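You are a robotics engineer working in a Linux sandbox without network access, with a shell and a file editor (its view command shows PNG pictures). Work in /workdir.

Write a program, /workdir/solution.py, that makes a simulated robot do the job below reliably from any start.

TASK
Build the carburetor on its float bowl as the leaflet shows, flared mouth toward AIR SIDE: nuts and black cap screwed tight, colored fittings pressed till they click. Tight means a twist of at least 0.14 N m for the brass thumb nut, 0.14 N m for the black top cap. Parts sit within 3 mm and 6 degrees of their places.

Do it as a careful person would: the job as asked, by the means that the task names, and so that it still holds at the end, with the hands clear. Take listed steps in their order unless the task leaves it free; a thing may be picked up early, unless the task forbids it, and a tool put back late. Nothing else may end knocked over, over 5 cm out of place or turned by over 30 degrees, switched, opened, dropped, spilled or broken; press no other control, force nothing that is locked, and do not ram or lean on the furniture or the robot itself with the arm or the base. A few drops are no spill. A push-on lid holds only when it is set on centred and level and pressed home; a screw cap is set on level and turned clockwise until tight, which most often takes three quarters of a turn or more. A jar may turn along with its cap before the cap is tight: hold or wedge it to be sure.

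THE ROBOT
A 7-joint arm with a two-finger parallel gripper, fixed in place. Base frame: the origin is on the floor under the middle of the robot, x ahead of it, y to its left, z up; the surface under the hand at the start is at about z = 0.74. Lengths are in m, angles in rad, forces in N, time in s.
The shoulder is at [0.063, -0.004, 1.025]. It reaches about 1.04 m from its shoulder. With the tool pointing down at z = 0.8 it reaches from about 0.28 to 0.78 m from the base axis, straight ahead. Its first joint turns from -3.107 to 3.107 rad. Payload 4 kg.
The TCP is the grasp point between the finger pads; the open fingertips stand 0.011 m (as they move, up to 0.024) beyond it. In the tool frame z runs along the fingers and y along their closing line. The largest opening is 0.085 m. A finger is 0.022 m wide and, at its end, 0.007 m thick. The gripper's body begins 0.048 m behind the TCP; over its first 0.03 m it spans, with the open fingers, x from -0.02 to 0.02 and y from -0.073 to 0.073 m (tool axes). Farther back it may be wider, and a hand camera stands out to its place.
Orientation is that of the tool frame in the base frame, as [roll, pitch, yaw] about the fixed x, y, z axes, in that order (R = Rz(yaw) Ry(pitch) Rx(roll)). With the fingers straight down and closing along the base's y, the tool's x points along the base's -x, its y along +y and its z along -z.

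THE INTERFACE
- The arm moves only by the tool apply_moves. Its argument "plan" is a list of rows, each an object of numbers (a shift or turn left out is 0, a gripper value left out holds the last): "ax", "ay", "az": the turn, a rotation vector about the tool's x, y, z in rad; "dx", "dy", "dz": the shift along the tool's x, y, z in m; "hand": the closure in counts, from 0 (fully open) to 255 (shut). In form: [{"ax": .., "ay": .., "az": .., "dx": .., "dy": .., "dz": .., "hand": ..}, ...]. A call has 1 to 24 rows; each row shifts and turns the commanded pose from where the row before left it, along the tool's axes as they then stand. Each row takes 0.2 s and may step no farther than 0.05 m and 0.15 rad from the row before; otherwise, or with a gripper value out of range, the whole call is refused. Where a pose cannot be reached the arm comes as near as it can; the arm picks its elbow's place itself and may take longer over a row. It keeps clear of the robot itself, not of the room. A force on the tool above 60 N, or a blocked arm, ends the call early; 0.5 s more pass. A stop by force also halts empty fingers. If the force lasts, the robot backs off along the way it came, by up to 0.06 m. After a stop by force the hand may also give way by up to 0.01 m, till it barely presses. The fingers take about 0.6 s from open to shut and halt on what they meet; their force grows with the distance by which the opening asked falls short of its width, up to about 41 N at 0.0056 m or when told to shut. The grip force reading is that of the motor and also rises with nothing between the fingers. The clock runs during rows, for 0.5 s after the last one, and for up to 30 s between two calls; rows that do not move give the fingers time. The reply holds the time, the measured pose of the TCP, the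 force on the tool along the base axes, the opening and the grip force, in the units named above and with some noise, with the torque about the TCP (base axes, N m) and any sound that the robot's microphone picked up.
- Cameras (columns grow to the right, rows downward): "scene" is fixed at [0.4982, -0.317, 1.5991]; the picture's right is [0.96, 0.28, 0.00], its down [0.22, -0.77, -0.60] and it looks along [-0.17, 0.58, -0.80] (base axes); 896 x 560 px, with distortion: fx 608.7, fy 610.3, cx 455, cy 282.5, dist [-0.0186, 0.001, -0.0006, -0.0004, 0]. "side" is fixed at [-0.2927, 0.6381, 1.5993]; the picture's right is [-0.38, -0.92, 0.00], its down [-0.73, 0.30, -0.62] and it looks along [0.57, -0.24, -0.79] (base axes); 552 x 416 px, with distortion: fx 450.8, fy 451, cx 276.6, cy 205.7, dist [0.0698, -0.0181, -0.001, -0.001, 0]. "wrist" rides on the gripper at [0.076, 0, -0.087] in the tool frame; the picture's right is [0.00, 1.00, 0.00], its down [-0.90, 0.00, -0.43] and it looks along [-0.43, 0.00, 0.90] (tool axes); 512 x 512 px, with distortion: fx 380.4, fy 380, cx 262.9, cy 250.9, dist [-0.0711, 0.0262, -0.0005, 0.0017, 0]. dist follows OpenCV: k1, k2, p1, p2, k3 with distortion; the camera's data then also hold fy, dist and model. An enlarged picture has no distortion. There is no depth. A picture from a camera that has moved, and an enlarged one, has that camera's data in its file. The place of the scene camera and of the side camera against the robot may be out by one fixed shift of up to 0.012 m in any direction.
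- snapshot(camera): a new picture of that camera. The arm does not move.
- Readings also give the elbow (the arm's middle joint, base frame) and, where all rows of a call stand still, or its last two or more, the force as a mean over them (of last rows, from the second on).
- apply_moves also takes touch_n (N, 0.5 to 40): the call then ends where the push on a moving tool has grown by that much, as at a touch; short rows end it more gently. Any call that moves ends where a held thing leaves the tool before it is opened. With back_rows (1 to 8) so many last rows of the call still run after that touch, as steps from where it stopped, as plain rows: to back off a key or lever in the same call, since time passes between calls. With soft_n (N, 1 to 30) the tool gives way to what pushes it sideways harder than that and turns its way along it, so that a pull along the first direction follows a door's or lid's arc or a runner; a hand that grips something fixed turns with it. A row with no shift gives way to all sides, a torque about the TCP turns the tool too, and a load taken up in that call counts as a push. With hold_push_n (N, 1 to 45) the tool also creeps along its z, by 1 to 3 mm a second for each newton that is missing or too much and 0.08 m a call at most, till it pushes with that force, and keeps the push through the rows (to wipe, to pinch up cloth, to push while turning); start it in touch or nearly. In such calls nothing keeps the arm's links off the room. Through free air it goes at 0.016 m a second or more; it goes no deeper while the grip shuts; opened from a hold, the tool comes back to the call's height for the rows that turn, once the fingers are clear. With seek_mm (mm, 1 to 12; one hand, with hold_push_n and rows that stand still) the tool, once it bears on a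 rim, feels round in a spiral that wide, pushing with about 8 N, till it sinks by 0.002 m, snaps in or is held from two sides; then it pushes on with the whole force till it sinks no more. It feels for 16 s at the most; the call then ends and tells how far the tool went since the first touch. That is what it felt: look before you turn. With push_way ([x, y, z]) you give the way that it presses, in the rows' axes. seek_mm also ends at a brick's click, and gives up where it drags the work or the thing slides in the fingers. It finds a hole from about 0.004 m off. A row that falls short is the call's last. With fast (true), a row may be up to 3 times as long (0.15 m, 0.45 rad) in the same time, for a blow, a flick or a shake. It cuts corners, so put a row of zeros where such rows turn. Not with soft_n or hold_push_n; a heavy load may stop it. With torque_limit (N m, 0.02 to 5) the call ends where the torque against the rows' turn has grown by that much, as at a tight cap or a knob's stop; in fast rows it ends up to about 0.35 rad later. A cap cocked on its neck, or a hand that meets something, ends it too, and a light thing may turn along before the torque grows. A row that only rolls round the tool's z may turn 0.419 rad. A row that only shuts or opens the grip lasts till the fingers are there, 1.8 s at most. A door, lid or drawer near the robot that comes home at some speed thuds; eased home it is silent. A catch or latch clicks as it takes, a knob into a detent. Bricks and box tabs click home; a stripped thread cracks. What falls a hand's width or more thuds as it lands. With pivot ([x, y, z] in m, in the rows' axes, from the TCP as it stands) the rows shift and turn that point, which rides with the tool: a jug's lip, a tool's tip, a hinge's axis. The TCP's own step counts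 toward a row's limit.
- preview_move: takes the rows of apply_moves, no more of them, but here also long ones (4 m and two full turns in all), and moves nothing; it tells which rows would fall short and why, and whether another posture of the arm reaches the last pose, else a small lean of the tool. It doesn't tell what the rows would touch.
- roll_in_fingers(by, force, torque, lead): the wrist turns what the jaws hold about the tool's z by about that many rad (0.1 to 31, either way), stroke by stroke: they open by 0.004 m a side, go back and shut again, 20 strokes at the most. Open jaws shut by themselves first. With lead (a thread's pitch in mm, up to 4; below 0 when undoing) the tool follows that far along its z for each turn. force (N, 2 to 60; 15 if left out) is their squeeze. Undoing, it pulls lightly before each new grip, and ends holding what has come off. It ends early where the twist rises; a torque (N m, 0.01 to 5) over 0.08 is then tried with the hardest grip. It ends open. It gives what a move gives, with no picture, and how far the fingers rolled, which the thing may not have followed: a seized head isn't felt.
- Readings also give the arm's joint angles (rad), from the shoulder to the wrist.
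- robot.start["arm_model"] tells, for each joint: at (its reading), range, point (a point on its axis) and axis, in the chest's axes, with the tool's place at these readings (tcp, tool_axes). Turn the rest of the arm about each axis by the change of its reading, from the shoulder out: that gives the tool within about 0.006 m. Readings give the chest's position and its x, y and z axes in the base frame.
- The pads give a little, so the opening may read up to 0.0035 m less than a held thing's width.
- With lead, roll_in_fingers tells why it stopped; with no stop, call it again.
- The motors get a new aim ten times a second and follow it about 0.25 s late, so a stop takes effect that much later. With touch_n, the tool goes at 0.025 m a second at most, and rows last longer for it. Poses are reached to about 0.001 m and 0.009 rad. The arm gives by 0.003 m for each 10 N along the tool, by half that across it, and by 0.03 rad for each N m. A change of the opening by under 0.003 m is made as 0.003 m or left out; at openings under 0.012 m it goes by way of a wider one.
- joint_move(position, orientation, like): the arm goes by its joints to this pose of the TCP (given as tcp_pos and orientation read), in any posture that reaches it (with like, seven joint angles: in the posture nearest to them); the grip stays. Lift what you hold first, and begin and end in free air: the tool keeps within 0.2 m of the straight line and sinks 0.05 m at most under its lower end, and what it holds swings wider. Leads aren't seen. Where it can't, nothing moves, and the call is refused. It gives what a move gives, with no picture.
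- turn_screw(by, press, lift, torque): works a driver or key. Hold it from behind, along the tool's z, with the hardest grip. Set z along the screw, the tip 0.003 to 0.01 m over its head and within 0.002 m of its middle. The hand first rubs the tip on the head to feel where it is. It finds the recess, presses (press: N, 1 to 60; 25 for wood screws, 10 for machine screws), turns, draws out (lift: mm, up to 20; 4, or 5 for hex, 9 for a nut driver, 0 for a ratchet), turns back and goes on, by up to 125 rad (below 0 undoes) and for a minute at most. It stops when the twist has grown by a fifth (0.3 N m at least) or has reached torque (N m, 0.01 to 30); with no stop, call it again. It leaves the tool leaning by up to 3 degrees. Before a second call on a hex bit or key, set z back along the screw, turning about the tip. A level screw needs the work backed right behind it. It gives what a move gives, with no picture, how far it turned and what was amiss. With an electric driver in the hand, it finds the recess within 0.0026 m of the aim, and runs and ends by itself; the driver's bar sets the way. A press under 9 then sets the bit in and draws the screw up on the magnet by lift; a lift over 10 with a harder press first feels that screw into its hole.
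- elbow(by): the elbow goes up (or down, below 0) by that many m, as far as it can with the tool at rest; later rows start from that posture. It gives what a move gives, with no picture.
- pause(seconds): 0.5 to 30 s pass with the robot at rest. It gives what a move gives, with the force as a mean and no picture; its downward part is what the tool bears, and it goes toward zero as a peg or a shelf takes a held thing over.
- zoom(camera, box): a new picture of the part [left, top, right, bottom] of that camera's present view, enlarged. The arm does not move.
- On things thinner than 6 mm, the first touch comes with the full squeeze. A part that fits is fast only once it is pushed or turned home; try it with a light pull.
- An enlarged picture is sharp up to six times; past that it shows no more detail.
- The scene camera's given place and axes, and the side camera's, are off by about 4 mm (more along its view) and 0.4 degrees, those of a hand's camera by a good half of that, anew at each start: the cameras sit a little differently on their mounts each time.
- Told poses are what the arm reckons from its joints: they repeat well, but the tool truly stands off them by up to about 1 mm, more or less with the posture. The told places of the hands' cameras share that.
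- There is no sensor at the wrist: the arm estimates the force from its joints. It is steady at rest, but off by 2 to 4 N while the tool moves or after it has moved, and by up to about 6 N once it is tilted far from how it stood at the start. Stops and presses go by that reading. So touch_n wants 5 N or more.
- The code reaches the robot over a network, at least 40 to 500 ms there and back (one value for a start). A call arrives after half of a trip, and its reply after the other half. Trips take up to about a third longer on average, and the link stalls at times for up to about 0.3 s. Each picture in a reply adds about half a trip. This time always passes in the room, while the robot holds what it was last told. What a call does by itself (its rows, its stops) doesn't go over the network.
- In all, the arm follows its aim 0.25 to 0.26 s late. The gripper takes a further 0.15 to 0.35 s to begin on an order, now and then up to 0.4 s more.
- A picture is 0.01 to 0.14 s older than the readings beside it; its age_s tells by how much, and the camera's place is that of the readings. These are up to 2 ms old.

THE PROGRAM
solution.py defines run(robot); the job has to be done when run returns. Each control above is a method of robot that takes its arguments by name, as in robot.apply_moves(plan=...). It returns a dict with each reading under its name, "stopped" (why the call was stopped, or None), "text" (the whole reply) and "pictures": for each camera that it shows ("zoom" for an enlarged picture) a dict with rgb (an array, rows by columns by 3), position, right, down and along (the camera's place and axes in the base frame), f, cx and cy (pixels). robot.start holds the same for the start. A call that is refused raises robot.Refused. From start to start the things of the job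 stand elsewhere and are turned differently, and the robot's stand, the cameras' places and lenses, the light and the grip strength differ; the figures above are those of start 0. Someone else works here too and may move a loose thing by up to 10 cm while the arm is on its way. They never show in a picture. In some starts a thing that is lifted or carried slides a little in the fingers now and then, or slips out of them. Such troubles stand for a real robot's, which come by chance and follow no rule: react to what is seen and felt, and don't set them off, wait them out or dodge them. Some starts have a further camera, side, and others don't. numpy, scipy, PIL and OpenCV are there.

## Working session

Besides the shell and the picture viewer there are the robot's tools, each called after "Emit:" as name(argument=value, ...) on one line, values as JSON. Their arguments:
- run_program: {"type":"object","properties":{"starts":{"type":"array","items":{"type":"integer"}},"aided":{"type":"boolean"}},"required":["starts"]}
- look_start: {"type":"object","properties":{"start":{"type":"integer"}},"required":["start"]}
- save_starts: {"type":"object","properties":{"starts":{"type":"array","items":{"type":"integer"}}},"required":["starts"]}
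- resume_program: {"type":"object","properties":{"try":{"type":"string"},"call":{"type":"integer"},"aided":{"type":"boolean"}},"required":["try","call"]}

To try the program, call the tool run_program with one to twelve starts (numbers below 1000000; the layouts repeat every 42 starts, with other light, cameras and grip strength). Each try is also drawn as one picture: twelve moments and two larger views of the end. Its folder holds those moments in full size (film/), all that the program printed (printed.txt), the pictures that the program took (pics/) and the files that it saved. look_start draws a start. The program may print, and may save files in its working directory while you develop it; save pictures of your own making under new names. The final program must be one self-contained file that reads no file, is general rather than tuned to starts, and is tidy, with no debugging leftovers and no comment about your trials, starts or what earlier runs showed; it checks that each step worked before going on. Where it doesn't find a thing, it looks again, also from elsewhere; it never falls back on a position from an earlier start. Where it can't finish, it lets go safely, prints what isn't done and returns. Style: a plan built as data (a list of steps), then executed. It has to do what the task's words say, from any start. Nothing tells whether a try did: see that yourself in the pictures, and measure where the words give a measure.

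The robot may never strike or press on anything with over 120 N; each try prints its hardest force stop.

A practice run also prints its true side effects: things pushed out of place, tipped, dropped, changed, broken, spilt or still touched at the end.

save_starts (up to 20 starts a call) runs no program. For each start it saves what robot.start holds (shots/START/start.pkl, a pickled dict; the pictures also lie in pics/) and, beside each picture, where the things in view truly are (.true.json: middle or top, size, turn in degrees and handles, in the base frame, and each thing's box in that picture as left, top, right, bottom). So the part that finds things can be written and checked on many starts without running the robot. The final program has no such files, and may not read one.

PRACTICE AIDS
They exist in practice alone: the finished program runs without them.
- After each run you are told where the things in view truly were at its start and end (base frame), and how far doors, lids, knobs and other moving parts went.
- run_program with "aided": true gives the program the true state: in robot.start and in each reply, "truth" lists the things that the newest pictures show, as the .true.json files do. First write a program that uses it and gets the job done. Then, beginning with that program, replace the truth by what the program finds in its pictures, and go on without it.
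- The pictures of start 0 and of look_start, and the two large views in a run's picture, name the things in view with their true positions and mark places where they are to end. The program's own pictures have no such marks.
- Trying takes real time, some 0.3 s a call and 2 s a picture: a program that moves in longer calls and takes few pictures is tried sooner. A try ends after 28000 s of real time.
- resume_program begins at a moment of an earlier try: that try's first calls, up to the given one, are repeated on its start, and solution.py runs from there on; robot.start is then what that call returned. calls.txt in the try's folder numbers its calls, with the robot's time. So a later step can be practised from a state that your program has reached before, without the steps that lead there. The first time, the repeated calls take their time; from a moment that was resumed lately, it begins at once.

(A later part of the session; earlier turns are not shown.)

```bash
cd /workdir; cat dev/src/25_kinds.py; cat dev/src/20_shapes.py
```

```text
@dataclass
class Grip:
    """Where the fingers can take a part (mm): its width, the stretch of its axis that has this width,
    how much of that the pads had best cover, and the closing line (None: any)."""
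    width: float
    zone: tuple
    bite: float
    across: np.ndarray = None


@dataclass(eq=False)
class Kind:
    """A sort of thing. sides: how often it looks the same in a turn about its axis (0: round)."""
    name: str
    shape: Shape
    colour: str
    sides: int = 0
    tilts: tuple = ((0, 0),)
    grips: tuple = ()
    peg: float = 0
    reversible: bool = False
    squeeze: float = 8
    sure: float = 0.62

    @cached_property
    def rests(self):
        """Its poses at rest on a level top, with its middle over the origin."""
        rests = []
        for about_x, about_y in self.tilts:
            T = turned(Y, about_y * DEG) @ turned(X, about_x * DEG)
            rests.append(shift(-np.r_[put(T, self.shape.middle)[:2], put(T, self.shape.corners)[:, 2].min()]) @ T)
        return rests


@dataclass(eq=False)
class Thing:
    kind: Kind
    pose: np.ndarray
    score: float = 0
    loose: bool = True

    @property
    def middle(self):
        return put(self.pose, self.kind.shape.middle)

    @property
    def corners(self):
        return put(self.pose, self.kind.shape.corners)

    def covers(self, point):
        return (abs(put(inv(self.pose), point)[:2]) < self.kind.shape.corners[:, :2].max(0)).all()


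UPRIGHT, LYING, UPENDED = (0, 0), (0, 90), (0, 180)
BOWL = Kind("float bowl", bowl_shape(), "wood", 2)
RACK = Kind("rack", rack_shape(), "teak", 2)
CRADLE = Kind("cradle", cradle_shape(), "teak", 2)
STAND = Kind("leaflet stand", stand_shape(), "steel", 1)
FLOAT = Kind("float", float_shape(), "black", 2, (UPRIGHT, LYING, (90, 0)),
             (Grip(24, (0, 24), 8, X), Grip(42, (0, 24), 8, Y)), reversible=True)
GASKET = Kind("gasket", gasket_shape(), "mint", 2, (UPRIGHT,), (Grip(56, (0, 3), 1.5, Y),), reversible=True, squeeze=2, sure=0.45)
BODY = Kind("carburetor body", body_shape(), "steel", 1, (UPRIGHT,), (Grip(41, (46, 68), 15, X),), sure=0.45)
NUT = Kind("thumb nut", nut_shape(), "brass", 0, (UPRIGHT, LYING, UPENDED), (Grip(22, (9, 30), 12),))
INLET = Kind("white fuel inlet", inlet_shape(), "steel", 0, (LYING,), (Grip(14, (9, 23), 8),), 9)
CHOKE = Kind("blue choke plunger", choke_shape(), "blue", 0, ((0, 92), UPENDED), (Grip(16, (13, 25), 9),), 9)
VENT = Kind("yellow vent cap", vent_shape(), "brass", 0, ((0, 84), UPENDED), (Grip(17, (14, 25), 8),), 9)
SLIDE = Kind("throttle slide", slide_shape(), "dusk", 0, (UPRIGHT, LYING), (Grip(32, (0, 58), 10),), sure=0.45)
NEEDLE = Kind("jet needle", needle_shape(), "brass", 0, ((0, 86),), (Grip(10, (54.5, 66), 7),), 25, sure=0.45)
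SPRING = Kind("slide spring", spring_shape(), "wire", 0, (UPRIGHT, LYING), (Grip(20, (0, 23), 8),), reversible=True)
CAP = Kind("black top cap", cap_shape(), "black", 0, (UPRIGHT, LYING), (Grip(48, (0, 25), 11),), squeeze=2.5)
BOOT = Kind("red cable boot", boot_shape(), "red", 0, (UPRIGHT, LYING), (Grip(16, (0, 16), 10),))


@dataclass
class Step:
    """One step of the leaflet. Lengths are in mm.

    seat: the part's place on the thing that it goes onto. entry: how far over its seat it first meets that thing.
    stop: how far over its seat it comes to rest until it is pressed or screwed. drop: how far over its seat
    it may be let go. lean: how far the hand may lean (degrees). pitch: of its thread.
    """
    name: str
    way: str
    kind: Kind
    onto: Kind
    seat: tuple
    entry: float
    stop: float = 0
    drop: float = 0
    lean: float = 30
    pitch: float = 0


def in_boss(boss):
    return *boss[:2], boss[2] - 9


PLAN = [
    Step("first float on its pin", "square", FLOAT, BOWL, (PINS[0], 0, 24), entry=28, drop=20),
    Step("second float on its pin", "square", FLOAT, BOWL, (PINS[1], 0, 24), entry=28, drop=20),
    Step("gasket over the studs", "set", GASKET, BOWL, (0, 0, 52), entry=22, drop=5),
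    Step("body over the studs", "set", BODY, BOWL, (0, 0, 55), entry=19),
    Step("first thumb nut", "screw", NUT, BOWL, (STUDS[0], 0, 59.5), entry=14.5, stop=6, lean=0, pitch=1),
    Step("second thumb nut", "screw", NUT, BOWL, (STUDS[1], 0, 59.5), entry=14.5, stop=6, lean=0, pitch=1),
    Step("white inlet in the side boss", "press", INLET, BODY, in_boss(INLET_BOSS), entry=9, stop=1, drop=4, lean=45),
    Step("blue choke in the rear boss", "press", CHOKE, BODY, in_boss(CHOKE_BOSS), entry=9, stop=1, drop=4, lean=45),
    Step("yellow vent in the front boss", "press", VENT, BODY, in_boss(VENT_BOSS), entry=9, stop=1, drop=4, lean=45),
    Step("slide in the tower", "set", SLIDE, BODY, (0, 0, 12), entry=66, drop=30),
    Step("needle in the slide", "set", NEEDLE, BODY, (0, 0, 10), entry=60, drop=30),
    Step("spring in the slide", "set", SPRING, BODY, (0, 0, 64.5), entry=14, drop=8),
    Step("black cap on the tower", "screw", CAP, BODY, (0, 0, 68.7), entry=10, stop=6, lean=0, pitch=2),
    Step("red boot on the cap", "press", BOOT, CAP, (0, 0, 25.5), entry=11, stop=2, drop=4, lean=60),
]


# ---------------------------------------------------------------- the parts

STUDS, PINS = (-64, 64), (-16, 16)
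INLET_BOSS, CHOKE_BOSS, VENT_BOSS = (28, -20, 44), (0, 36, 60), (0, -38, 60)
RACK_HOLES, RACK_TOP, CRADLE_TOP = (-90, -30, 30, 90), 30, 14


def bowl_shape():
    s = Shape().block("wood", (-80, -45, 0), (80, 45, 18)).frame(80, 45, 18)
    s.line((-30, -45.1, 3.4), (30, -45.1, 3.4)).line((-30, -45.1, 3.4), (-30, -45.1, 18)).line((30, -45.1, 3.4), (30, -45.1, 18))
    for k, stud, pin in zip((-1, 1), STUDS, PINS):
        s.block("steel", (-34, k * 25.6, 18), (34, k * 27.4, 51.5)).block("steel", (k * 32.6, -27, 18), (k * 34.6, 27, 51.5))
        s.block("steel", (k * 34, -9.1, 45), (k * 72.5, 9.1, 51.2))
        s.line((k * 35, -9.1, 51.2), (k * 72.5, -9.1, 51.2), (k * 72.5, 9.1, 51.2), (k * 35, 9.1, 51.2))
        s.line((-30, k * 27.4, 51.5), (30, k * 27.4, 51.5)).line((-30, k * 25.6, 51.5), (30, k * 25.6, 51.5))
        s.line((k * 32.6, -23, 51.5), (k * 32.6, 23, 51.5))
        s.lathe("steel", (2.95, 52), (2.95, 72.5), (2, 74), at=(stud, 0)).ring((stud, 0, 74), 2)
        s.lathe("steel", (1.5, 24), (1.5, 50), at=(pin, 0))
        for side in (-1, 1):
            s.line(*[np.array((k * 68, side * 34, 24)) + 5.6 * level((30 + 60 * n) * DEG) for n in range(7)])
    return s.block("steel", (-33, -26, 18), (33, 26, 23))


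def rack_shape():
    s = Shape().block("teak", (-115, -15, 0), (115, 15, RACK_TOP)).frame(114.6, 14.6, RACK_TOP)
    for x in RACK_HOLES:
        s.ring((x, 0, RACK_TOP), 4.2)
    return s


def cradle_shape():
    s = Shape().block("teak", (-30, -40, 0), (30, 40, 4))
    for k in (-1, 1):
        s.block("teak", (k * 22, -40, 0), (k * 28, 40, CRADLE_TOP))
        s.line(*[(k * x, y, CRADLE_TOP) for x, y in ((22, 40), (28, 40), (28, -40), (22, -40), (22, 40))])
    return s


def stand_shape():
    s = Shape().plate("steel", (-210, -87, 2), (210, -87, 2), (210, 87, 2), (-210, 87, 2))
    for y in (-87, -83):
        s.plate("steel", (-210, y, 2), (210, y, 2), (210, y + 143, 270), (-210, y + 143, 270))
    for x in (-127, 127):
        s.plate("steel", (x, -82, 2), (x, 75, 2), (x, 14, 182))
    s.line((-210, -87, 2), (210, -87, 2)).line((-210, -80, 2), (-210, 87, 2), (210, 87, 2), (210, -80, 2))
    return s.line((-210, -87, 2), (-210, 56, 270), (210, 56, 270), (210, -87, 2))


def float_shape():
    s = Shape().block("black", (-11.8, -20.7, 0.3), (11.8, 20.7, 23.8)).frame(11.8, 20.7, 23.7).frame(11.8, 20.7, 0.3)
    for x, y in product((-11.8, 11.8), (-20.7, 20.7)):
        s.line((x, y, 0.3), (x, y, 23.7))
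    return s.rings((4.2, 0), (4.2, 24))


def gasket_shape():
    s = Shape()
    for k, stud in zip((-1, 1), STUDS):
        s.block("mint", (-35, k * 22, 0), (35, k * 28, 3)).block("mint", (k * 29, -28, 0), (k * 35, 28, 3))
        s.block("mint", (k * 34, -10, 0), (k * 75, 10, 3))
        for z in (0, 3):
            s.line(*[(k * x, k * y, z) for x, y in ((35, 28), (35, 10), (75, 10), (75, -10), (35, -10), (35, -28), (-35, -28))])
            s.ring((stud, 0, z), 3.7)
    return s.frame(29, 22, 0).frame(29, 22, 3)


def body_shape():
    s = Shape((17.86, 78)).block("steel", (-34.5, -27.4, 0), (34.5, 27.4, 4.8)).block("steel", (-74.5, -9.4, 0), (74.5, 9.4, 3.9))
    for k, stud in zip((-1, 1), STUDS):
        s.line(*[(k * x, k * y, 4.8) for x, y in ((34.5, 10), (34.5, 27.4), (-34.5, 27.4), (-34.5, 10))])
        s.line(*[(k * x, y, 3.9) for x, y in ((35, 9.4), (74.5, 9.4), (74.5, -9.4), (35, -9.4))]).ring((stud, 0, 3.9), 3.66)
    s.lathe("steel", (20.5, 4), (20.5, 68), (18.85, 68), (18.85, 78)).rings((20.5, 68), (18.85, 78), (17.86, 78))
    for (x, y, z), radius, foot in ((INLET_BOSS, 6.75, 5), (CHOKE_BOSS, 7.65, 46), (VENT_BOSS, 7.65, 47)):
        s.lathe("steel", (radius, foot), (radius, z), at=(x, y)).rings((radius, z), (4.6, z), at=(x, y))
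    s.cone("steel", (0, -50, 28), (0, -26, 28), 22, 18.5).cone("steel", (0, -26, 28), (0, 46, 28), 18.5, 18.5)
    return s.ring((0, -50, 28), 22, Y).ring((0, 46, 28), 18.5, Y)


def nut_shape():
    s = Shape().lathe("brass", (7.9, 0), (7.9, 9), (11, 9), (11, 30))
    return s.rings((7.8, 0.2), (11, 8.9), (10.9, 30))


def inlet_shape():
    s = Shape().lathe("steel", (2.6, 0), (3.6, 1), (3.6, 9), (7, 9), (7, 23), (3, 23), (3, 30), (4, 30), (2.8, 36))
    return s.rings((2.6, 0), (7, 9), (7, 22.5), (4, 30), (2.8, 36))


def choke_shape():
    s = Shape().lathe("brass", (2.6, 0), (3.6, 1), (3.6, 9), (6.8, 9), (6.8, 13)).lathe("blue", (8, 13), (8, 24.5), (6.7, 26))
    return s.rings((2.6, 0), (6.8, 9), (8, 13), (6.7, 26))


def vent_shape():
    s = Shape().lathe("brass", (2.6, 0), (3.6, 1), (3.6, 9), (7, 9), (7, 21), (8.5, 21), (8.5, 25))
    return s.rings((2.6, 0), (7, 9), (8.5, 21), (8.3, 25))


def slide_shape():
    s = Shape((12.9, 58)).lathe("mirror", (15.9, 0), (15.9, 57)).lathe("dusk", (15.9, 57), (15.9, 58))
    return s.rings((15.9, 0), (15.9, 58), (12.9, 58), (12.9, 52.5), (3.5, 52.5))


def needle_shape():
    return Shape().lathe("brass", (1.35, 0), (1.35, 54.5), (5, 54.5), (5, 66)).rings((1, 0.3), (4.9, 54.7), (4.8, 65.7))


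def spring_shape():
    s = Shape()
    for x, y, _ in 9 * circle(Z, 24):
        s.lathe("wire", (1.1, 0), (1.1, 23), at=(x, y), outlined=False)
    return s.lathe("air", (10.1, 0), (10.1, 22)).rings((10.1, 1), (10.1, 22.7), (8.5, 23))


def cap_shape():
    s = Shape().lathe("black", (23.8, 0), (23.8, 25)).lathe("brass", (4, 25), (4, 35), (3, 36))
    return s.rings((23.7, 0.7), (23.6, 25), (3, 36))


def boot_shape():
    return Shape().lathe("red", (8, 0), (8, 16), (4.1, 26.5), (3.4, 27)).rings((8, 0), (4.1, 26.5))
```

```bash
cd /workdir; cat dev/src/80_builder.py
```

```text
# ------------------------------------------------------------------ the work

TOUCH, BEARING, FIRM_PINCH, HARDEST_PRESS, TIGHT = 6, 22, 35, 50, 0.14
SEATED = np.array([3 * MM, 6 * DEG, 5.5 * DEG])
FEELING_ROUND = np.vstack([np.zeros((2, 3)), 1.2 * MM * circle(Z, 5), 2.4 * MM * circle(Z, 8)])


class Builder(Finder):
    """Carries out the steps of the plan."""

    def __init__(self, robot):
        super().__init__(robot)
        self.gripped, self.plainness = None, 1.0

    def measure_hold(self, view):
        """Measure how the held part sits in the fingers, in which it may have slid down or swung."""
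        part, across = self.held, view.tool[:3, 1]
        down = unit(across[2] * across - Z)
        axes, pads = np.c_[np.cross(across, down), across, down], put(view.tool, (fingertip(self.grip) - 5 * MM) * Z)
        expected = view.tool @ inv(self.gripped)
        spins, rocks = part.kind is BODY, part.kind is VENT
        part.pose, met = fit(part.kind.shape, expected, [view], (0.6, 0.5, 2, 0.5 + 4 * rocks, 1.2, 0.5 + 2 * spins), axes)
        needed = max(met + 0.15, 0.8 * self.plainness)
        slips = product((0, 3, 7, 12), (0, -8, 8, -20, 20), (0, -5, 5) if spins else (0,))
        for slid, angle, turn in slips if met < 0.8 * self.plainness else ():
            guess = shift(slid * MM * down) @ about(pads, across, angle * DEG) @ expected @ turned(Z, turn * DEG)
            T, share = fit(part.kind.shape, guess, [view], (1.5, 0.5, 3, 1 + 4 * rocks, 6, 1 + 2 * spins), axes)
            if share - 0.004 * abs(angle) > needed:
                part.pose, met, needed = T, share, share
        self.hold = inv(part.pose) @ view.tool
        change = untwist(inv(expected) @ part.pose)
        self.note("hold", round(float(met), 2), untwist(inv(view.tool) @ part.pose @ self.gripped) / np.repeat((MM, DEG), 3))
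        if norm(change[:3]) > 2 * MM or norm(change[3:]) > 3 * DEG:
            self.gripped = self.hold

    def pick(self, thing, grasp):
        arm = self.arm
        self.spread(grasp.width + SPARE)
        self.travel(backed(thing.pose @ grasp.pose, HOVER))
        self.confirm(thing)
        self.moved(arm.slide(backed(thing.pose @ grasp.pose, 0.6 * HOVER)))
        for _ in range(2):
            if not arm.slide(thing.pose @ grasp.pose, 3 * MM, touch_n=TOUCH):
                break
        self.plainness = self.confirm(thing)
        off = put(inv(arm.tool), thing.middle) - put(inv(grasp.pose), thing.kind.shape.middle)
        self.note("off", off / MM)
        if norm(off) > 4 * MM:
            raise Lost(f"the fingers did not get round the {thing.kind.name}")
        arm.jaws(grasp.width - grasp.give - thing.kind.squeeze * MM)
        if not -grasp.give - 5 * MM < arm.width - grasp.width < 5 * MM:
            arm.jaws(grasp.width + SPARE)
            raise Lost(f"the fingers missed the {thing.kind.name}")
        self.held, self.grip = thing, arm.width
        self.hold = self.gripped = shift(grasp.pose[:3, :3] @ (off * (-1, 0, -1))) @ grasp.pose
        for T in self.planner.way_out(thing, arm.aim):
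            self.moved(arm.slide(T, 6 * MM))
        self.measure_hold(self.camera.look(thing.corners))

    def line_up(self, place):
        """Bring the held part just over its place; gives its pose there, and how far over that it is to be let go."""
        part, space = self.held, Space(self.scene, self.held)
        ways = (self.planner.delivery(replace(place, drop=place.drop + more * MM), self.hold, self.grip, space, margin * MM)
                for margin, more in ((2, 0), (0.8, 0), (0.8, 2), (0, 2)))
        seat, height = next(filter(None, ways), (None, None))
        if seat is None:
            raise Trouble(f"there is no room to put the {part.kind.name} in its place")
        self.travel(raised(seat @ self.hold, place.entry + 15 * MM))
        planned = seat
        for gap in (4 * MM, 2 * MM):
            view = self.camera.look(np.vstack([part.corners, ball(seat[:3, 3] + place.entry * Z, 30 * MM)]))
            self.measure_hold(view)
            if place.onto:
                known = place.onto.pose
                self.measure(place.onto, [view], 0.6, (1.5, 1, 0.7, 0.5))
                seat, place.onto.pose = place.onto.pose @ inv(known) @ planned, known
                self.note("onto", (seat - planned)[:3, 3] / MM)
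            self.moved(self.arm.slide(raised(seat @ self.hold, place.entry + gap), 5 * MM))
        return seat, height

    def over(self, seat):
        """How far the held part is over its seat."""
        return (self.arm.tool @ inv(self.hold) - seat)[2, 3]

    def lower(self, place):
        """Bring the held part down into its place, feeling round for it if it catches; gives its pose there."""
        arm, part = self.arm, self.held
        seat, height = self.line_up(place)
        for tried, aside in enumerate(FEELING_ROUND):
            def tool(over):
                return shift(aside) @ raised(seat @ self.hold, over)

            if tried:
                self.moved(arm.slide(raised(arm.tool, 5 * MM)))
                self.measure_hold(self.camera.look(part.corners))
                self.moved(arm.slide(tool(self.over(seat))))
            for push, aim in ((TOUCH, height or -2 * MM), (2 * TOUCH, height - 7 * MM)):
                arm.slide(tool(aim), 1.5 * MM, touch_n=push)
                self.moved(None)
                self.note("over", self.over(seat) / MM)
                if self.over(seat) < max(height, place.stop) + 2.5 * MM:
                    if push > TOUCH:
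                        arm.slide(tool(max(self.over(seat), height)))
                    if tried and place.onto and part.kind.peg and self.inspect(part, raised(seat, self.over(seat)), 0)[0] > 4 * MM:
                        raise Trouble(f"the {part.kind.name} went beside its hole")
                    return seat
        raise Trouble(f"the {part.kind.name} does not go into its place")

    def let_go(self, T):
        arm, part = self.arm, self.held
        arm.jaws(self.grip + 8 * MM)
        part.pose, part.score, self.held = T, 1, None
        self.moved(arm.slide(backed(arm.aim, 45 * MM), 8 * MM))

    def set_aside(self):
        """Put the held part down on a free spot of the table, at rest if it can be, else as it hangs in the fingers."""
        arm, part, shape = self.arm, self.held, self.held.kind.shape
        self.moved(arm.slide(raised(arm.aim, 0.07)))
        spots, space = self.planner.free_spots(part, 0.55), Space(self.scene, part)
        places = [Place(shift(spot) @ AROUND @ rest, drop=MM) for rest, spot in product(part.kind.rests, spots)]
        for spot in spots:
            T = pose(pointing(arm.outward(spot))) @ inv(self.hold)
            low = min(lowest(shape, T), lowest(releasing_shape(self.grip), T @ self.hold) - MM)
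            places.append(Place((shift(spot - np.r_[put(T, shape.middle)[:2], low]) @ T)[None], drop=MM))
        for place in places:
            if self.planner.delivery(place, self.hold, self.grip, space, MM):
                return self.let_go(self.lower(place))

    def press(self, part):
        """Push a fitting home with the tips of the shut fingers, harder and harder till it clicks."""
        arm = self.arm
        arm.jaws(0)
        T = self.planner.fingertips_on(part)
        self.travel(raised(T, 15 * MM))
        idle = arm.force[2]
        arm.slide(raised(T, -3 * MM), 1.5 * MM, touch_n=TOUCH)
        for _ in range(16):
            push, off = arm.force[2] - idle, (arm.tool - T)[:3, 3]
            self.note("pressed", off / MM, arm.force, arm.sounds)
            if self.clicked() or push > HARDEST_PRESS or norm(off[:2]) > 3 * MM or off[2] < -4 * MM:
                break
            if arm.follow([shift((*-off[:2], -3.5 * MM)) @ arm.aim]):
                break
        self.moved(arm.follow(straight(arm.aim, T, 8 * MM) + straight(T, raised(T, 45 * MM), 15 * MM)))
        return self.clicked() or push > HARDEST_PRESS

    def clicked(self):
        return any(word in str(self.arm.sounds) for word in ("snap", "click"))

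    def let_twist(self):
        """Turn on a little, open the fingers and turn on again; gives the torque that went with the grip."""
        arm, torques = self.arm, []
        for number, angle in enumerate((10, 3, 3, 1, 1, 1)):
            if number == 3:
                arm.jaws(self.grip + 7 * MM)
            arm.follow([arm.aim @ turned(Z, angle * DEG)])
            torques.append(arm.torque[2])
        self.note("twist", np.mean(torques[:3]) - np.mean(torques[3:]), np.array(torques) * 100)
        return np.mean(torques[:3]) - np.mean(torques[3:])

    def arc_here(self, T):
        """The free turn of the hand at this place that begins nearest to how it is turned now: its first pose and its angle."""
        space = Space(self.scene, self.held)
        for margin in (2 * MM, 0.5 * MM):
            for first, angle in self.planner.arcs(T, self.grip, space, margin):
                if between(first[:3, 0], self.arm.aim[:3, 0]) < 25 * DEG:
                    return first, angle - 5 * DEG
        raise Trouble(f"there is no room to turn the {self.held.kind.name}")

    def bear_round(self, seat, start, arc):
        """Turn a nut on with the fingertips bearing on its rim, which twists it harder than a weak pinch does."""
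        arm, opening = self.arm, 15 * MM
        top = raised(start, self.held.kind.shape.top + fingertip(opening) - (start - seat)[2, 3])
        for _ in range(2):
            arm.slide(raised(arm.aim, (top - arm.aim)[2, 3] + 6 * MM), 10 * MM)
            arm.aim = arm.tool
            arm.jaws(opening)
            arm.roll_back(raised(top, 4 * MM))
            idle = arm.force[2]
            for depth in range(4, 20, 3):
                if arm.force[2] - idle < BEARING:
                    arm.follow([raised(top, -depth * MM)] * 2)
            self.note("bearing", arm.force, arm.width / MM, (arm.tool - top)[:3, 3] / MM)
            arm.follow([arm.aim @ turned(Z, turn) for turn in np.linspace(0, arc, 2 + int(arc / 0.25))])
            self.note("borne", arm.force, arm.width / MM, (arm.tool - top)[:3, 3] / MM)
        arm.slide(raised(arm.aim, (top - arm.aim)[2, 3] + 6 * MM), 10 * MM)

    def screw(self, seat, pitch):
        """Turn the held part home, stroke by stroke, till the mean twist of six strokes shows it tight; tells whether it did."""
        arm, part, hold = self.arm, self.held, self.hold
        grip = part.kind.grips[0]
        deep = pose(pointing(0), ((grip.zone[1] - grip.bite - 1) * MM + fingertip(self.grip)) * Z)
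        start, full_arc = self.arc_here(seat @ deep)
        arc = full_arc - between(start[:3, 0], arm.aim[:3, 0])
        first = height = self.over(seat)
        twists = []
        while True:
            nearly_home = height < pitch * arc / (2 * np.pi) + 0.5 * MM
            angle = arc - 19 * DEG * nearly_home
            starting, height = height > first - MM, max(height - pitch * angle / (2 * np.pi), 0)
            low = raised(seat, height - (1.5 if starting else 0.4) * MM)
            turns = np.linspace(0, angle, 2 + int(angle / (0.14 if starting else 0.3)))
            arm.follow([low @ turned(Z, -turn) @ hold for turn in turns], torque_limit=0.4)
            if nearly_home:
                weak = part.kind is NUT and arm.pinch < FIRM_PINCH
                twists.append(self.let_twist())
                tight = len(twists) >= 6 and min(np.mean(twists[-6:]), np.mean(twists[-3:])) > TIGHT
                if tight or len(twists) == 30:
                    if weak:
                        self.bear_round(seat, start, full_arc)
                    return tight
            else:
                arm.jaws(self.grip + 7 * MM)
            hold, arc = inv(seat) @ start, full_arc
            arm.roll_back(raised(seat, height) @ hold)
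            arm.jaws(0 if part.kind is NUT or len(twists) >= 12 else self.grip - part.kind.squeeze * MM)
            self.moved(None)

    def square_up(self, part, seat):
        """Push on a float's inner face with the edges of both fingertips, which turns it square on its pin."""
        arm, opening, lean = self.arm, 20 * MM, 32 * DEG
        out = unit((seat - self.scene.the(BOWL).pose)[:3, 3] * (1, 1, 0))
        along, across = -np.cos(lean) * Z - np.sin(lean) * out, np.cos(lean) * out - np.sin(lean) * Z
        edge = seat[:3, 3] + (FLOAT.shape.top - 3 * MM) * Z - 15.5 * MM * out
        point = edge - fingertip(opening) * along - 11 * MM * across
        space = Space(self.scene, part)
        tools = [pose(np.c_[x, np.cross(along, x), along], point) for x in (across, -across)]
        tools = [T for T in tools
                 if space.clear([raised(T, 8 * MM), raised(T, 35 * MM)], hand_shape(opening), 2 * MM) and arm.reaches(T)[0]]
        if tools:
            T = tools[arm.solve(tools)[1].argmin()]
            self.spread(opening)
            self.travel(raised(T, 35 * MM))
            self.moved(arm.slide(raised(T, 6 * MM)))
            arm.slide(T, MM, touch_n=1.5 * TOUCH)
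            arm.slide(shift(4 * MM * out) @ arm.aim, 0.7 * MM, touch_n=1.5 * TOUCH)
            self.note("squared", (arm.tool - T)[:3, 3] @ out / MM, (arm.tool - T)[2, 3] / MM, arm.force)
            self.moved(arm.follow([raised(T, MM), raised(T, 8 * MM), raised(T, 35 * MM)]))

    def inspect(self, part, seat, count):
        """Measure a part that should be on its seat, in so many further views.

        Gives how far its top is off, how far it leans and how far it is turned, or inf if it does not show there.
        """
        kind, top = part.kind, shift(part.kind.shape.top * Z)
        views = [self.camera.look(part.corners)] + (self.views_of(part.corners, count, 0.18 + kind.shape.reach) if count else [])
        play = 0.7 if len(views) == 1 else 2
        fits = [fit(kind.shape, raised(seat, height * MM) @ turned(Z, turn * DEG), views,
                    (play, play, 3, 2 * play, 2 * play, 6 * bool(kind.sides)), screens=self.screens(part)) + (height,)
                for height, turn in product((0, 4, 8, 14, 20), (0, -7, 7) if kind is FLOAT else (0,))]
        part.pose, met, _ = max(fits, key=lambda entry: entry[1] - 0.005 * entry[2])
        off = untwist(inv(seat @ top) @ part.pose @ top)
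        self.note("check", round(float(met), 2), off / np.repeat((MM, DEG), 3))
        return np.array([norm(off[:3]), norm(off[3:5]), abs(off[5])]) if met > 0.5 else np.full(3, np.inf)

    def mount(self, step, place):
        """Put the held part in its place and fasten it; tells whether it then sits there."""
        part, fast = self.held, False
        self.arm.sounds.clear()
        seat = self.lower(place)
        if step.way == "screw":
            fast = self.screw(seat, step.pitch * MM)
        self.let_go(seat)
        if step.way == "press":
            fast = self.clicked() or self.press(part) or self.press(part)
        allowed = 2 * SEATED if fast else SEATED
        off = self.inspect(part, seat, 2 * (step.kind in (FLOAT, BODY)))
        for _ in range(3 * (step.way == "square")):
            if off[0] < 2 * allowed[0] and off[2] > 2.5 * DEG:
                self.square_up(part, seat)
                off = self.inspect(part, seat, 2)
        if (off > allowed).any():
            part.pose = seat
            off = self.inspect(part, seat, 3)
        if (off > allowed).any():
            return False
        part.pose, part.loose = part.pose if step.kind is BODY else seat, False
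        if step.way in ("screw", "press") and not fast:
            print(f"Not sure that this is fast: {step.name}")
        return True

    def do(self, step):
        """Bring a part to its seat, by way of other places if it has to be taken anew; after trouble, begin again."""
        part, troubles = None, 0
        for _ in range(16):
            try:
                part = self.find(step.kind, part)
                move = self.planner.next_move(part, step)
                if not move:
                    raise (Hopeless if troubles > 1 else Trouble)(f"there is no room to take the {step.kind.name}")
                grasp, place = move
                self.note("grasp", grasp.key, grasp.give)
                self.pick(part, grasp)
                if not place.onto or place.onto.kind is not step.onto:
                    self.let_go(self.lower(place))
                elif self.mount(step, place):
                    return
                else:
                    raise Trouble(f"the {step.kind.name} does not sit in its place")
            except Hopeless:
                raise
            except (Trouble, self.robot.Refused) as trouble:
                print(f"{step.name}: {trouble}")
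                self.note("trouble", trouble)
                troubles += 1
                self.free_hand()
                if troubles == 8 or self.held:
                    break
        raise Trouble(f"the {step.kind.name} could not be mounted")

    def free_hand(self):
        """Put down what the hand holds, and draw it back."""
        for _ in range(3):
            with suppress(Trouble, self.robot.Refused):
                self.moved(None)
                if self.held:
                    self.set_aside()
        self.arm.slide(backed(self.arm.aim, 45 * MM), 10 * MM)

    def stand_clear(self):
        self.free_hand()
        with suppress(Trouble):
            self.travel(pose(pointing(self.heading), 0.42 * level(self.heading) + (self.scene.table + 0.33) * Z))


def run(robot):
    builder, left = Builder(robot), list(PLAN)
    try:
        builder.survey()
        while left:
            builder.do(left[0])
            print(f"Done: {left.pop(0).name}")
    except (Trouble, robot.Refused) as trouble:
        print(f"Stopped: {trouble}. Not done: {'; '.join(step.name for step in left)}.")
    builder.stand_clear()
```

```bash
cd /workdir; cat dev/src/60_planner.py
```

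```text
# ------------------------------------------------------- grasps and free ways

HOVER, SPARE = 65 * MM, 11 * MM
MARGINS = (5 * MM, 2.5 * MM, 0.8 * MM)
AROUND = np.array([turned(Z, k * 15 * DEG) for k in range(24)])


def raised(T, height):
    return shift(height * Z) @ T


def backed(T, distance):
    return T @ shift(-distance * Z)


def lowest(shape, T):
    return put(T, shape.corners)[:, 2].min()


class Space:
    """What the hand has to keep clear of."""

    def __init__(self, scene, without=None):
        self.table = scene.table
        skins = [put(thing.pose, thing.kind.shape.skin) for thing in scene.others(without)]
        self.points = np.vstack([scene.clutter, *skins]).astype(np.float32)

    def gap(self, T, hand, enough):
        """The least distance between the hand at this pose and the things, up to enough."""
        corners = put(T, hand.corners)
        low, high = (corners.min(0) - enough).astype(np.float32), (corners.max(0) + enough).astype(np.float32)
        near = self.points[self.points[:, 2] > low[2]]
        for k in (0, 1):
            near = near[(near[:, k] > low[k]) & (near[:, k] < high[k])]
        near = put(inv(T), near)
        near = near[((near > hand.corners.min(0) - enough) & (near < hand.corners.max(0) + enough)).all(1)]
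        for low, high, _ in hand.blocks if len(near) else ():
            enough = min(enough, norm(np.maximum(np.maximum(low - near, near - high), 0)).min())
        return enough

    def clear(self, poses, hand, margin):
        return all(lowest(hand, T) > self.table + 0.8 * MM and self.gap(T, hand, margin) >= margin for T in poses)


@dataclass
class Grasp:
    """The tool's pose in a part's frame. Grasps with the same key differ by a turn about a round part's axis only.

    give: how much narrower the part can get by turning between the shutting fingers.
    """
    pose: np.ndarray
    width: float
    lean: float = 0
    cost: float = 0
    key: tuple = ()
    give: float = 0


@cache
def grasps_of(kind):
    grasps = []
    for grip in kind.grips:
        first, last = grip.zone
        stretch = np.linspace(first, last, 41)
        lines = [level(k * 15 * DEG) for k in range(24)] if grip.across is None else [grip.across, -grip.across]
        for lean, height, past in product(range(-180, 180, 15), np.arange(first - 5, last + 6, 1.5), (-2.5, -1.2, 0, 2.5, 4, 6)):
            sin, cos = np.sin(lean * DEG), np.cos(lean * DEG)
            if past and abs(sin) < 0.6:
                continue
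            behind_tip, aside = (stretch - height) * cos + past, (stretch - height) * sin
            covered = (behind_tip > 1.2) & (behind_tip < 36) & (abs(aside) < 10)
            bite = covered.mean() * (last - first)
            if bite < 0.5 * grip.bite or bite > grip.bite + 12:
                continue
            cost = 1.5 * max(1 - bite / grip.bite, 0) + 0.03 * max(bite - grip.bite, 0) + 0.3 * (grip is not kind.grips[0])
            cost += 0.5 * max(1 - behind_tip[covered].mean() / 4, 0)
            if abs(sin) > 0.6:
                cost += 0.02 * abs(stretch[covered].mean() - np.clip(kind.shape.middle[2] / MM, first, last))
            for number, line in enumerate(lines):
                along = sin * np.cross(line, Z) - cos * Z
                point = height * MM * Z + (past * MM - fingertip(grip.width * MM)) * along
                key = (grip.width, lean, height, past, number if kind.sides == 1 else 0)
                grasps.append(Grasp(pose(np.c_[np.cross(line, along), line, along], point), grip.width * MM, abs(lean), cost, key))
    length = 2 * kind.shape.middle[2]
    for along, line, past in product(AROUND[:, :3, 0], (Z, -Z), (0, 2, 4, 6)) if kind.sides == 0 else ():
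        point = length / 2 * Z + (past * MM - fingertip(length)) * along
        tool = pose(np.c_[np.cross(line, along), line, along], point)
        grasps.append(Grasp(tool, length, 90, 1.4 - 0.15 * past, ("ends", past, line[2])))
    return grasps


def squared(thing):
    """The same thing in the frame that suits planning: the upper end up if both are alike, y level if it is round."""
    T, kind = thing.pose, thing.kind
    if kind.reversible and T[2, 2] < -0.3:
        T = reversed_pose(kind, T)
    if kind.sides == 0 and abs(T[2, 2]) < 0.9:
        side = unit(np.cross(Z, T[:3, 2]))
        T = pose(np.c_[np.cross(side, T[:3, 2]), side, T[:3, 2]], T[:3, 3])
    return T


def reversed_pose(kind, T):
    return T @ shift(2 * kind.shape.middle[2] * Z) @ turned(X, np.pi)


@dataclass
class Place:
    """Poses that would all do for a part; the rest is as in Step, but in m."""
    poses: np.ndarray
    entry: float = 0
    stop: float = 0
    drop: float = 0
    lean: float = 180
    screwed: bool = False
    onto: Thing = None


class Planner:
    def __init__(self, arm, scene):
        self.arm, self.scene = arm, scene

    def seat(self, step):
        onto = self.scene.the(step.onto)
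        poses = onto.pose @ shift(np.array(step.seat) * MM) @ AROUND[::24 // (step.kind.sides or 24)]
        return Place(poses, step.entry * MM, step.stop * MM, step.drop * MM, step.lean, step.way == "screw", onto)

    def free_spots(self, thing, reach):
        """Roomy spots on the table at about this reach, the best first."""
        spots = self.scene.top[self.scene.on_table(self.scene.top, 0.06)]
        off = abs(norm((spots - self.arm.shoulder)[:, :2]) - reach)
        spots, off = spots[off < 0.13], off[off < 0.13]
        room = cKDTree(Space(self.scene, thing).points[:, :2]).query(spots[:, :2])[0]
        order = np.argsort(0.3 * off + 0.03 * norm(spots - thing.middle) - np.minimum(room, 0.11))
        chosen = []
        for spot, free in zip(spots[order], room[order]):
            if free > thing.kind.shape.reach + 0.015 and all(norm(spot - other) > 0.08 for other in chosen):
                chosen.append(np.r_[spot[:2], self.scene.table])
        return chosen[:4]

    def leads_on(self, thing, T, places):
        """Whether a part at this pose could be taken on to one of the places with room to spare."""
        present, thing.pose = thing.pose, T
        onward = self.grasp(thing, places, MARGINS[:1])
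        thing.pose = present
        return onward is not None

    def upright_places(self, thing, seat):
        """Places to stand a part up from which it can go to its seat, the best first."""
        kind, rack, places = thing.kind, self.scene.the(RACK), []
        for number in (1, 2, 3) if 0 < kind.peg < 20 else (0,) if kind.peg else ():
            hole = self.scene.hole(number)
            if all(norm((other.middle - hole)[:2]) > 15 * MM for other in self.scene.things if other is not rack):
                places.append(Place(shift(hole - kind.peg * MM * Z) @ AROUND, kind.peg * MM, drop=0.5 * kind.peg * MM, onto=rack))
        for spot in self.free_spots(thing, 0.52) if UPRIGHT in kind.tilts else ():
            facing = shift(spot) @ turned(Z, self.arm.outward(spot)) @ AROUND @ kind.rests[0]
            places += [Place(facing, drop=MM)] if kind.sides == 0 else [Place(T[None]) for T in facing[::6]]
        return (place for place in places if self.leads_on(thing, place.poses[0], [seat]))

    def lying_places(self, thing, seat):
        """Places to lay a part down from which it can go to its seat or be stood up."""
        rests = [rest for rest in thing.kind.rests if abs(rest[2, 2]) < 0.5]
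        for rest, spot, aside in product(rests, self.free_spots(thing, 0.6), (0, -45, 45, -90, 90)):
            T = shift(spot) @ turned(Z, self.arm.outward(spot) + np.pi + aside * DEG - heading_of(rest[:3, 2])) @ rest
            if self.leads_on(thing, T, chain([seat], self.upright_places(thing, seat))):
                yield Place(T @ AROUND if thing.kind.sides == 0 else T[None], drop=MM)

    def next_move(self, thing, step):
        """The grasp and the place for a part's next move toward its seat, or None."""
        seat = self.seat(step)
        for margins in (MARGINS[:2], MARGINS[2:]):
            for places in ([seat], islice(self.upright_places(thing, seat), 4), islice(self.lying_places(thing, seat), 4)):
                if move := self.grasp(thing, places, margins):
                    return move
            if move := self.pinch(thing, margins[-1]):
                return move
        return None

    def arcs(self, T, width, space, margin, rise=0.0):
        """The free turns of the hand about its own axis here that will do for screwing: the first pose and the angle of each."""
        middle = T @ turned(Z, self.arm.solve(T)[0][0, 6])
        angles = np.arange(-150, 151, 10) * DEG
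        hand = releasing_shape(width)
        poses = [middle @ turned(Z, angle) for angle in angles]
        free = [reached and space.clear([P], hand, margin) and self.arm.reaches(raised(P, rise))[0]
                for P, reached in zip(poses, self.arm.reaches(poses))]
        runs = [run for run, in ndimage.find_objects(ndimage.label(free)[0])]
        return [(poses[run.start], np.ptp(angles[run])) for run in runs if np.ptp(angles[run]) > 35 * DEG]

    def delivery(self, place, hold, width, space, margin):
        """The part's pose at a place for this hold (the tool in the part's frame), and how far over it the hand stays clear."""
        tools = place.poses @ hold
        over = np.array([raised(T, place.entry + 15 * MM) for T in tools])
        cost = self.arm.solve(tools)[1] + self.arm.solve(over)[1] + np.where(tools[:, 2, 2] < -0.3, 0, np.inf)
        hand = releasing_shape(width)
        if place.screwed and np.isfinite(cost.min()):
            arcs = self.arcs(tools[cost.argmin()], width, space, margin, place.entry + 15 * MM)
            return (max(arcs, key=lambda arc: round(arc[1], 2))[0] @ inv(hold), 0) if arcs else None
        for k in np.argsort(cost)[:np.isfinite(cost).sum()]:
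            if space.clear([raised(tools[k], place.drop), over[k], backed(over[k], 30 * MM)], hand, margin):
                height = place.drop
                while height > 0 and space.clear([raised(tools[k], max(height - MM, 0))], hand, min(margin, 1.5 * MM)):
                    height = max(height - MM, 0)
                return place.poses[k], height
        return None

    def fingertips_on(self, part):
        """The tool's pose at which the shut fingers stand on top of a part, with most room round them."""
        space, top = Space(self.scene, part), put(part.pose, part.kind.shape.top * Z)
        tools = np.array([pose(pointing(heading), top + fingertip(0) * Z) @ shift(aside * MM * Y)
                          for heading, aside in product(np.arange(0, 360, 15) * DEG, (0, -3, 3))])
        room = np.array([space.gap(raised(T, -2 * MM), hand_shape(0), 4 * MM) for T in tools])
        cost = self.arm.solve(tools)[1] + 0.1 * between(tools[:, :3, 0], self.arm.tool[:3, 0])
        cost += (0.4 * norm(tools[:, :2, 3] - top[:2]) - room) / MM
        return tools[cost.argmin()]

    def way_out(self, thing, T):
        """The tool's poses that take a gripped part off its rest."""
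        racked = thing.kind.peg and thing.pose[2, 2] > 0.9
        up = raised(T, (thing.kind.peg * bool(racked) + 10) * MM)
        return [up, backed(up, 35 * MM)]

    def grasp(self, thing, places, margins=MARGINS):
        """The best grasp with which a part can be taken and brought to one of the places, and that place; or None."""
        frames = [squared(thing)]
        if thing.kind.reversible and abs(frames[0][2, 2]) < 0.3:
            frames.append(squared(Thing(thing.kind, reversed_pose(thing.kind, frames[0]))))
        options = [(frame, grasp) for frame in frames for grasp in grasps_of(thing.kind)]
        tools = np.array([frame @ grasp.pose for frame, grasp in options])
        kept = np.flatnonzero((tools[:, 2, 2] < -0.4) & (abs(tools[:, 2, 1]) < 0.52))
        tools, lean = tools[kept], np.arccos(-tools[kept, 2, 2].clip(-1, 1))
        cost = np.array([options[k][1].cost for k in kept]) + 0.5 * lean ** 2 + 0.3 * (lean > 0.1) + 2.5 * abs(tools[:, 2, 1])
        cost += self.arm.solve(tools)[1]
        cost[~self.arm.reaches(tools @ shift(-HOVER * Z))] = np.inf
        for width in {grasp.width for _, grasp in options}:
            tips = np.vstack([hand_shape(width).corners, hand_shape(width + SPARE).corners])
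            low = (tools[:, 2, :3] @ tips.T).min(1) + tools[:, 2, 3] < self.scene.table + 0.8 * MM
            cost[low & np.array([options[k][1].width == width for k in kept])] = np.inf
        around, without = Space(self.scene), Space(self.scene, thing)

        @cache
        def takes(k, margin):
            width = options[kept[k]][1].width
            out, hand = self.way_out(thing, tools[k]), hand_shape(width + SPARE)
            return (without.clear([backed(tools[k], back * HOVER) for back in (0, 0.25, 0.6, 1)] + out, hand, margin)
                    and self.arm.reaches(out).all() and around.clear([tools[k]], hand, 0.8 * MM))

        order = np.argsort(cost)[:np.isfinite(cost).sum()]
        for place in places if any(takes(k, margins[-1]) for k in order) else ():
            for margin in margins:
                delivered = {}
                for k in order:
                    frame, grasp = options[kept[k]]
                    if grasp.lean > place.lean or delivered.get(grasp.key) is False or not takes(k, margin):
                        continue
                    delivered[grasp.key] = self.delivery(place, grasp.pose, grasp.width, without, min(margin, 2 * MM)) is not None
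                    if delivered[grasp.key]:
                        thing.pose = frame
                        return grasp, place
        return None

    def pinch(self, thing, margin):
        """Any grasp that will lift a hemmed-in part off the table, and a place for it in the open; or None."""
        around, without, table = Space(self.scene), Space(self.scene, thing), self.scene.table
        middle, corners, narrowest = thing.middle, thing.corners, min(grip.width for grip in thing.kind.grips) * MM
        if corners[:, 2].min() > table + 3 * MM or norm((without.points - middle)[:, :2]).min() > 0.07:
            return None
        grasps = []
        for heading, lean, roll, aside in product(range(0, 360, 15), (0, -15, 15, -30, 30), (0, -10, 10), (0, -4, 4, -8, 8)):
            axes = pointing(heading * DEG, lean * DEG) @ spin(X, roll * DEG)
            span = (corners - middle) @ axes[:, 1]
            width = round(np.ptp(span), 3)
            if width + SPARE > WIDEST:
                continue
            tools = (pose(axes, middle + axes @ (aside * MM, span.min() + width / 2, past * MM - fingertip(width)))
                     for past in (5, 3, 1))
            for T in islice((T for T in tools if lowest(hand_shape(width + SPARE), T) > table + 1.5 * MM), 1):
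                cost = 0.1 * abs(aside) + 0.01 * abs(lean) + 0.03 * abs(roll) + 0.05 * (T[2, 3] - table) / MM
                grasps.append(Grasp(inv(thing.pose) @ T, width, cost=cost, give=max(width - narrowest, 0)))
        turns = np.array([swung(thing.pose, thing.kind.shape, k * 15 * DEG) for k in range(24)])
        places = [Place(shift((spot - middle) * (1, 1, 0)) @ turns, drop=MM) for spot in self.free_spots(thing, 0.55)]
        for room, grasp in product((2 * margin, margin), sorted(grasps, key=lambda grasp: grasp.cost)):
            T, hand = thing.pose @ grasp.pose, hand_shape(grasp.width + SPARE)
            way = [backed(T, back * HOVER) for back in (0, 0.25, 0.6, 1)] + self.way_out(thing, T)
            if without.clear(way, hand, room) and around.clear([T], hand, 0.8 * MM) and self.arm.reaches(way).all():
                for place in places:
                    if self.delivery(place, grasp.pose, grasp.width, without, 2 * MM):
                        return grasp, place
        return None

    def route(self, goal, hand, held):
        """Poses to go by, joint by joint, so as to come to the goal without touching anything."""
        arm, space = self.arm, Space(self.scene, held)
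        ends = [space.gap(T, hand, 0.03) for T in (arm.aim, goal)]

        def lifted(T, height, radius):
            T = raised(T, max(self.scene.table + height - lowest(hand, T), 0))
            inward = -level(arm.outward(T[:3, 3]))
            T = shift(inward * max(norm((T[:3, 3] - arm.shoulder)[:2]) - radius, 0)) @ T
            return next((P for P in (shift(inward * k * 0.02) @ T for k in range(20)) if arm.reaches(P)[0]), T)

        def passes(T, margin):
            near = [0.6 * gap + 0.15 * norm((T - end)[:3, 3]) for gap, end in zip(ends, (arm.aim, goal))]
            return space.clear([T], hand, min(margin, *near))

        short = norm((goal - arm.aim)[:2, 3]) < 0.1 or min(lowest(hand, arm.aim), lowest(hand, goal)) > self.scene.table + 0.09
        ways = [[goal]] if short else []
        for height, radius in ((0.1, 1), (0.16, 1), (0.16, 0.45), (0.22, 1), (0.22, 0.45), (0.36, 1), (0.36, 0.45)):
            way = [lifted(arm.aim, height, radius), lifted(goal, height, radius), goal]
            ways.append([T for T, same in zip(way, (arm.aim, goal, None)) if same is None or norm((T - same)[:3, 3]) > 5 * MM])
        for margin, way in product((0.02, 0.008, 0.002), ways):
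            if arm.reaches(way).all() and all(passes(T, margin) for T in arm.swing(way)):
                return way
        raise Trouble("no free way for the hand")
```

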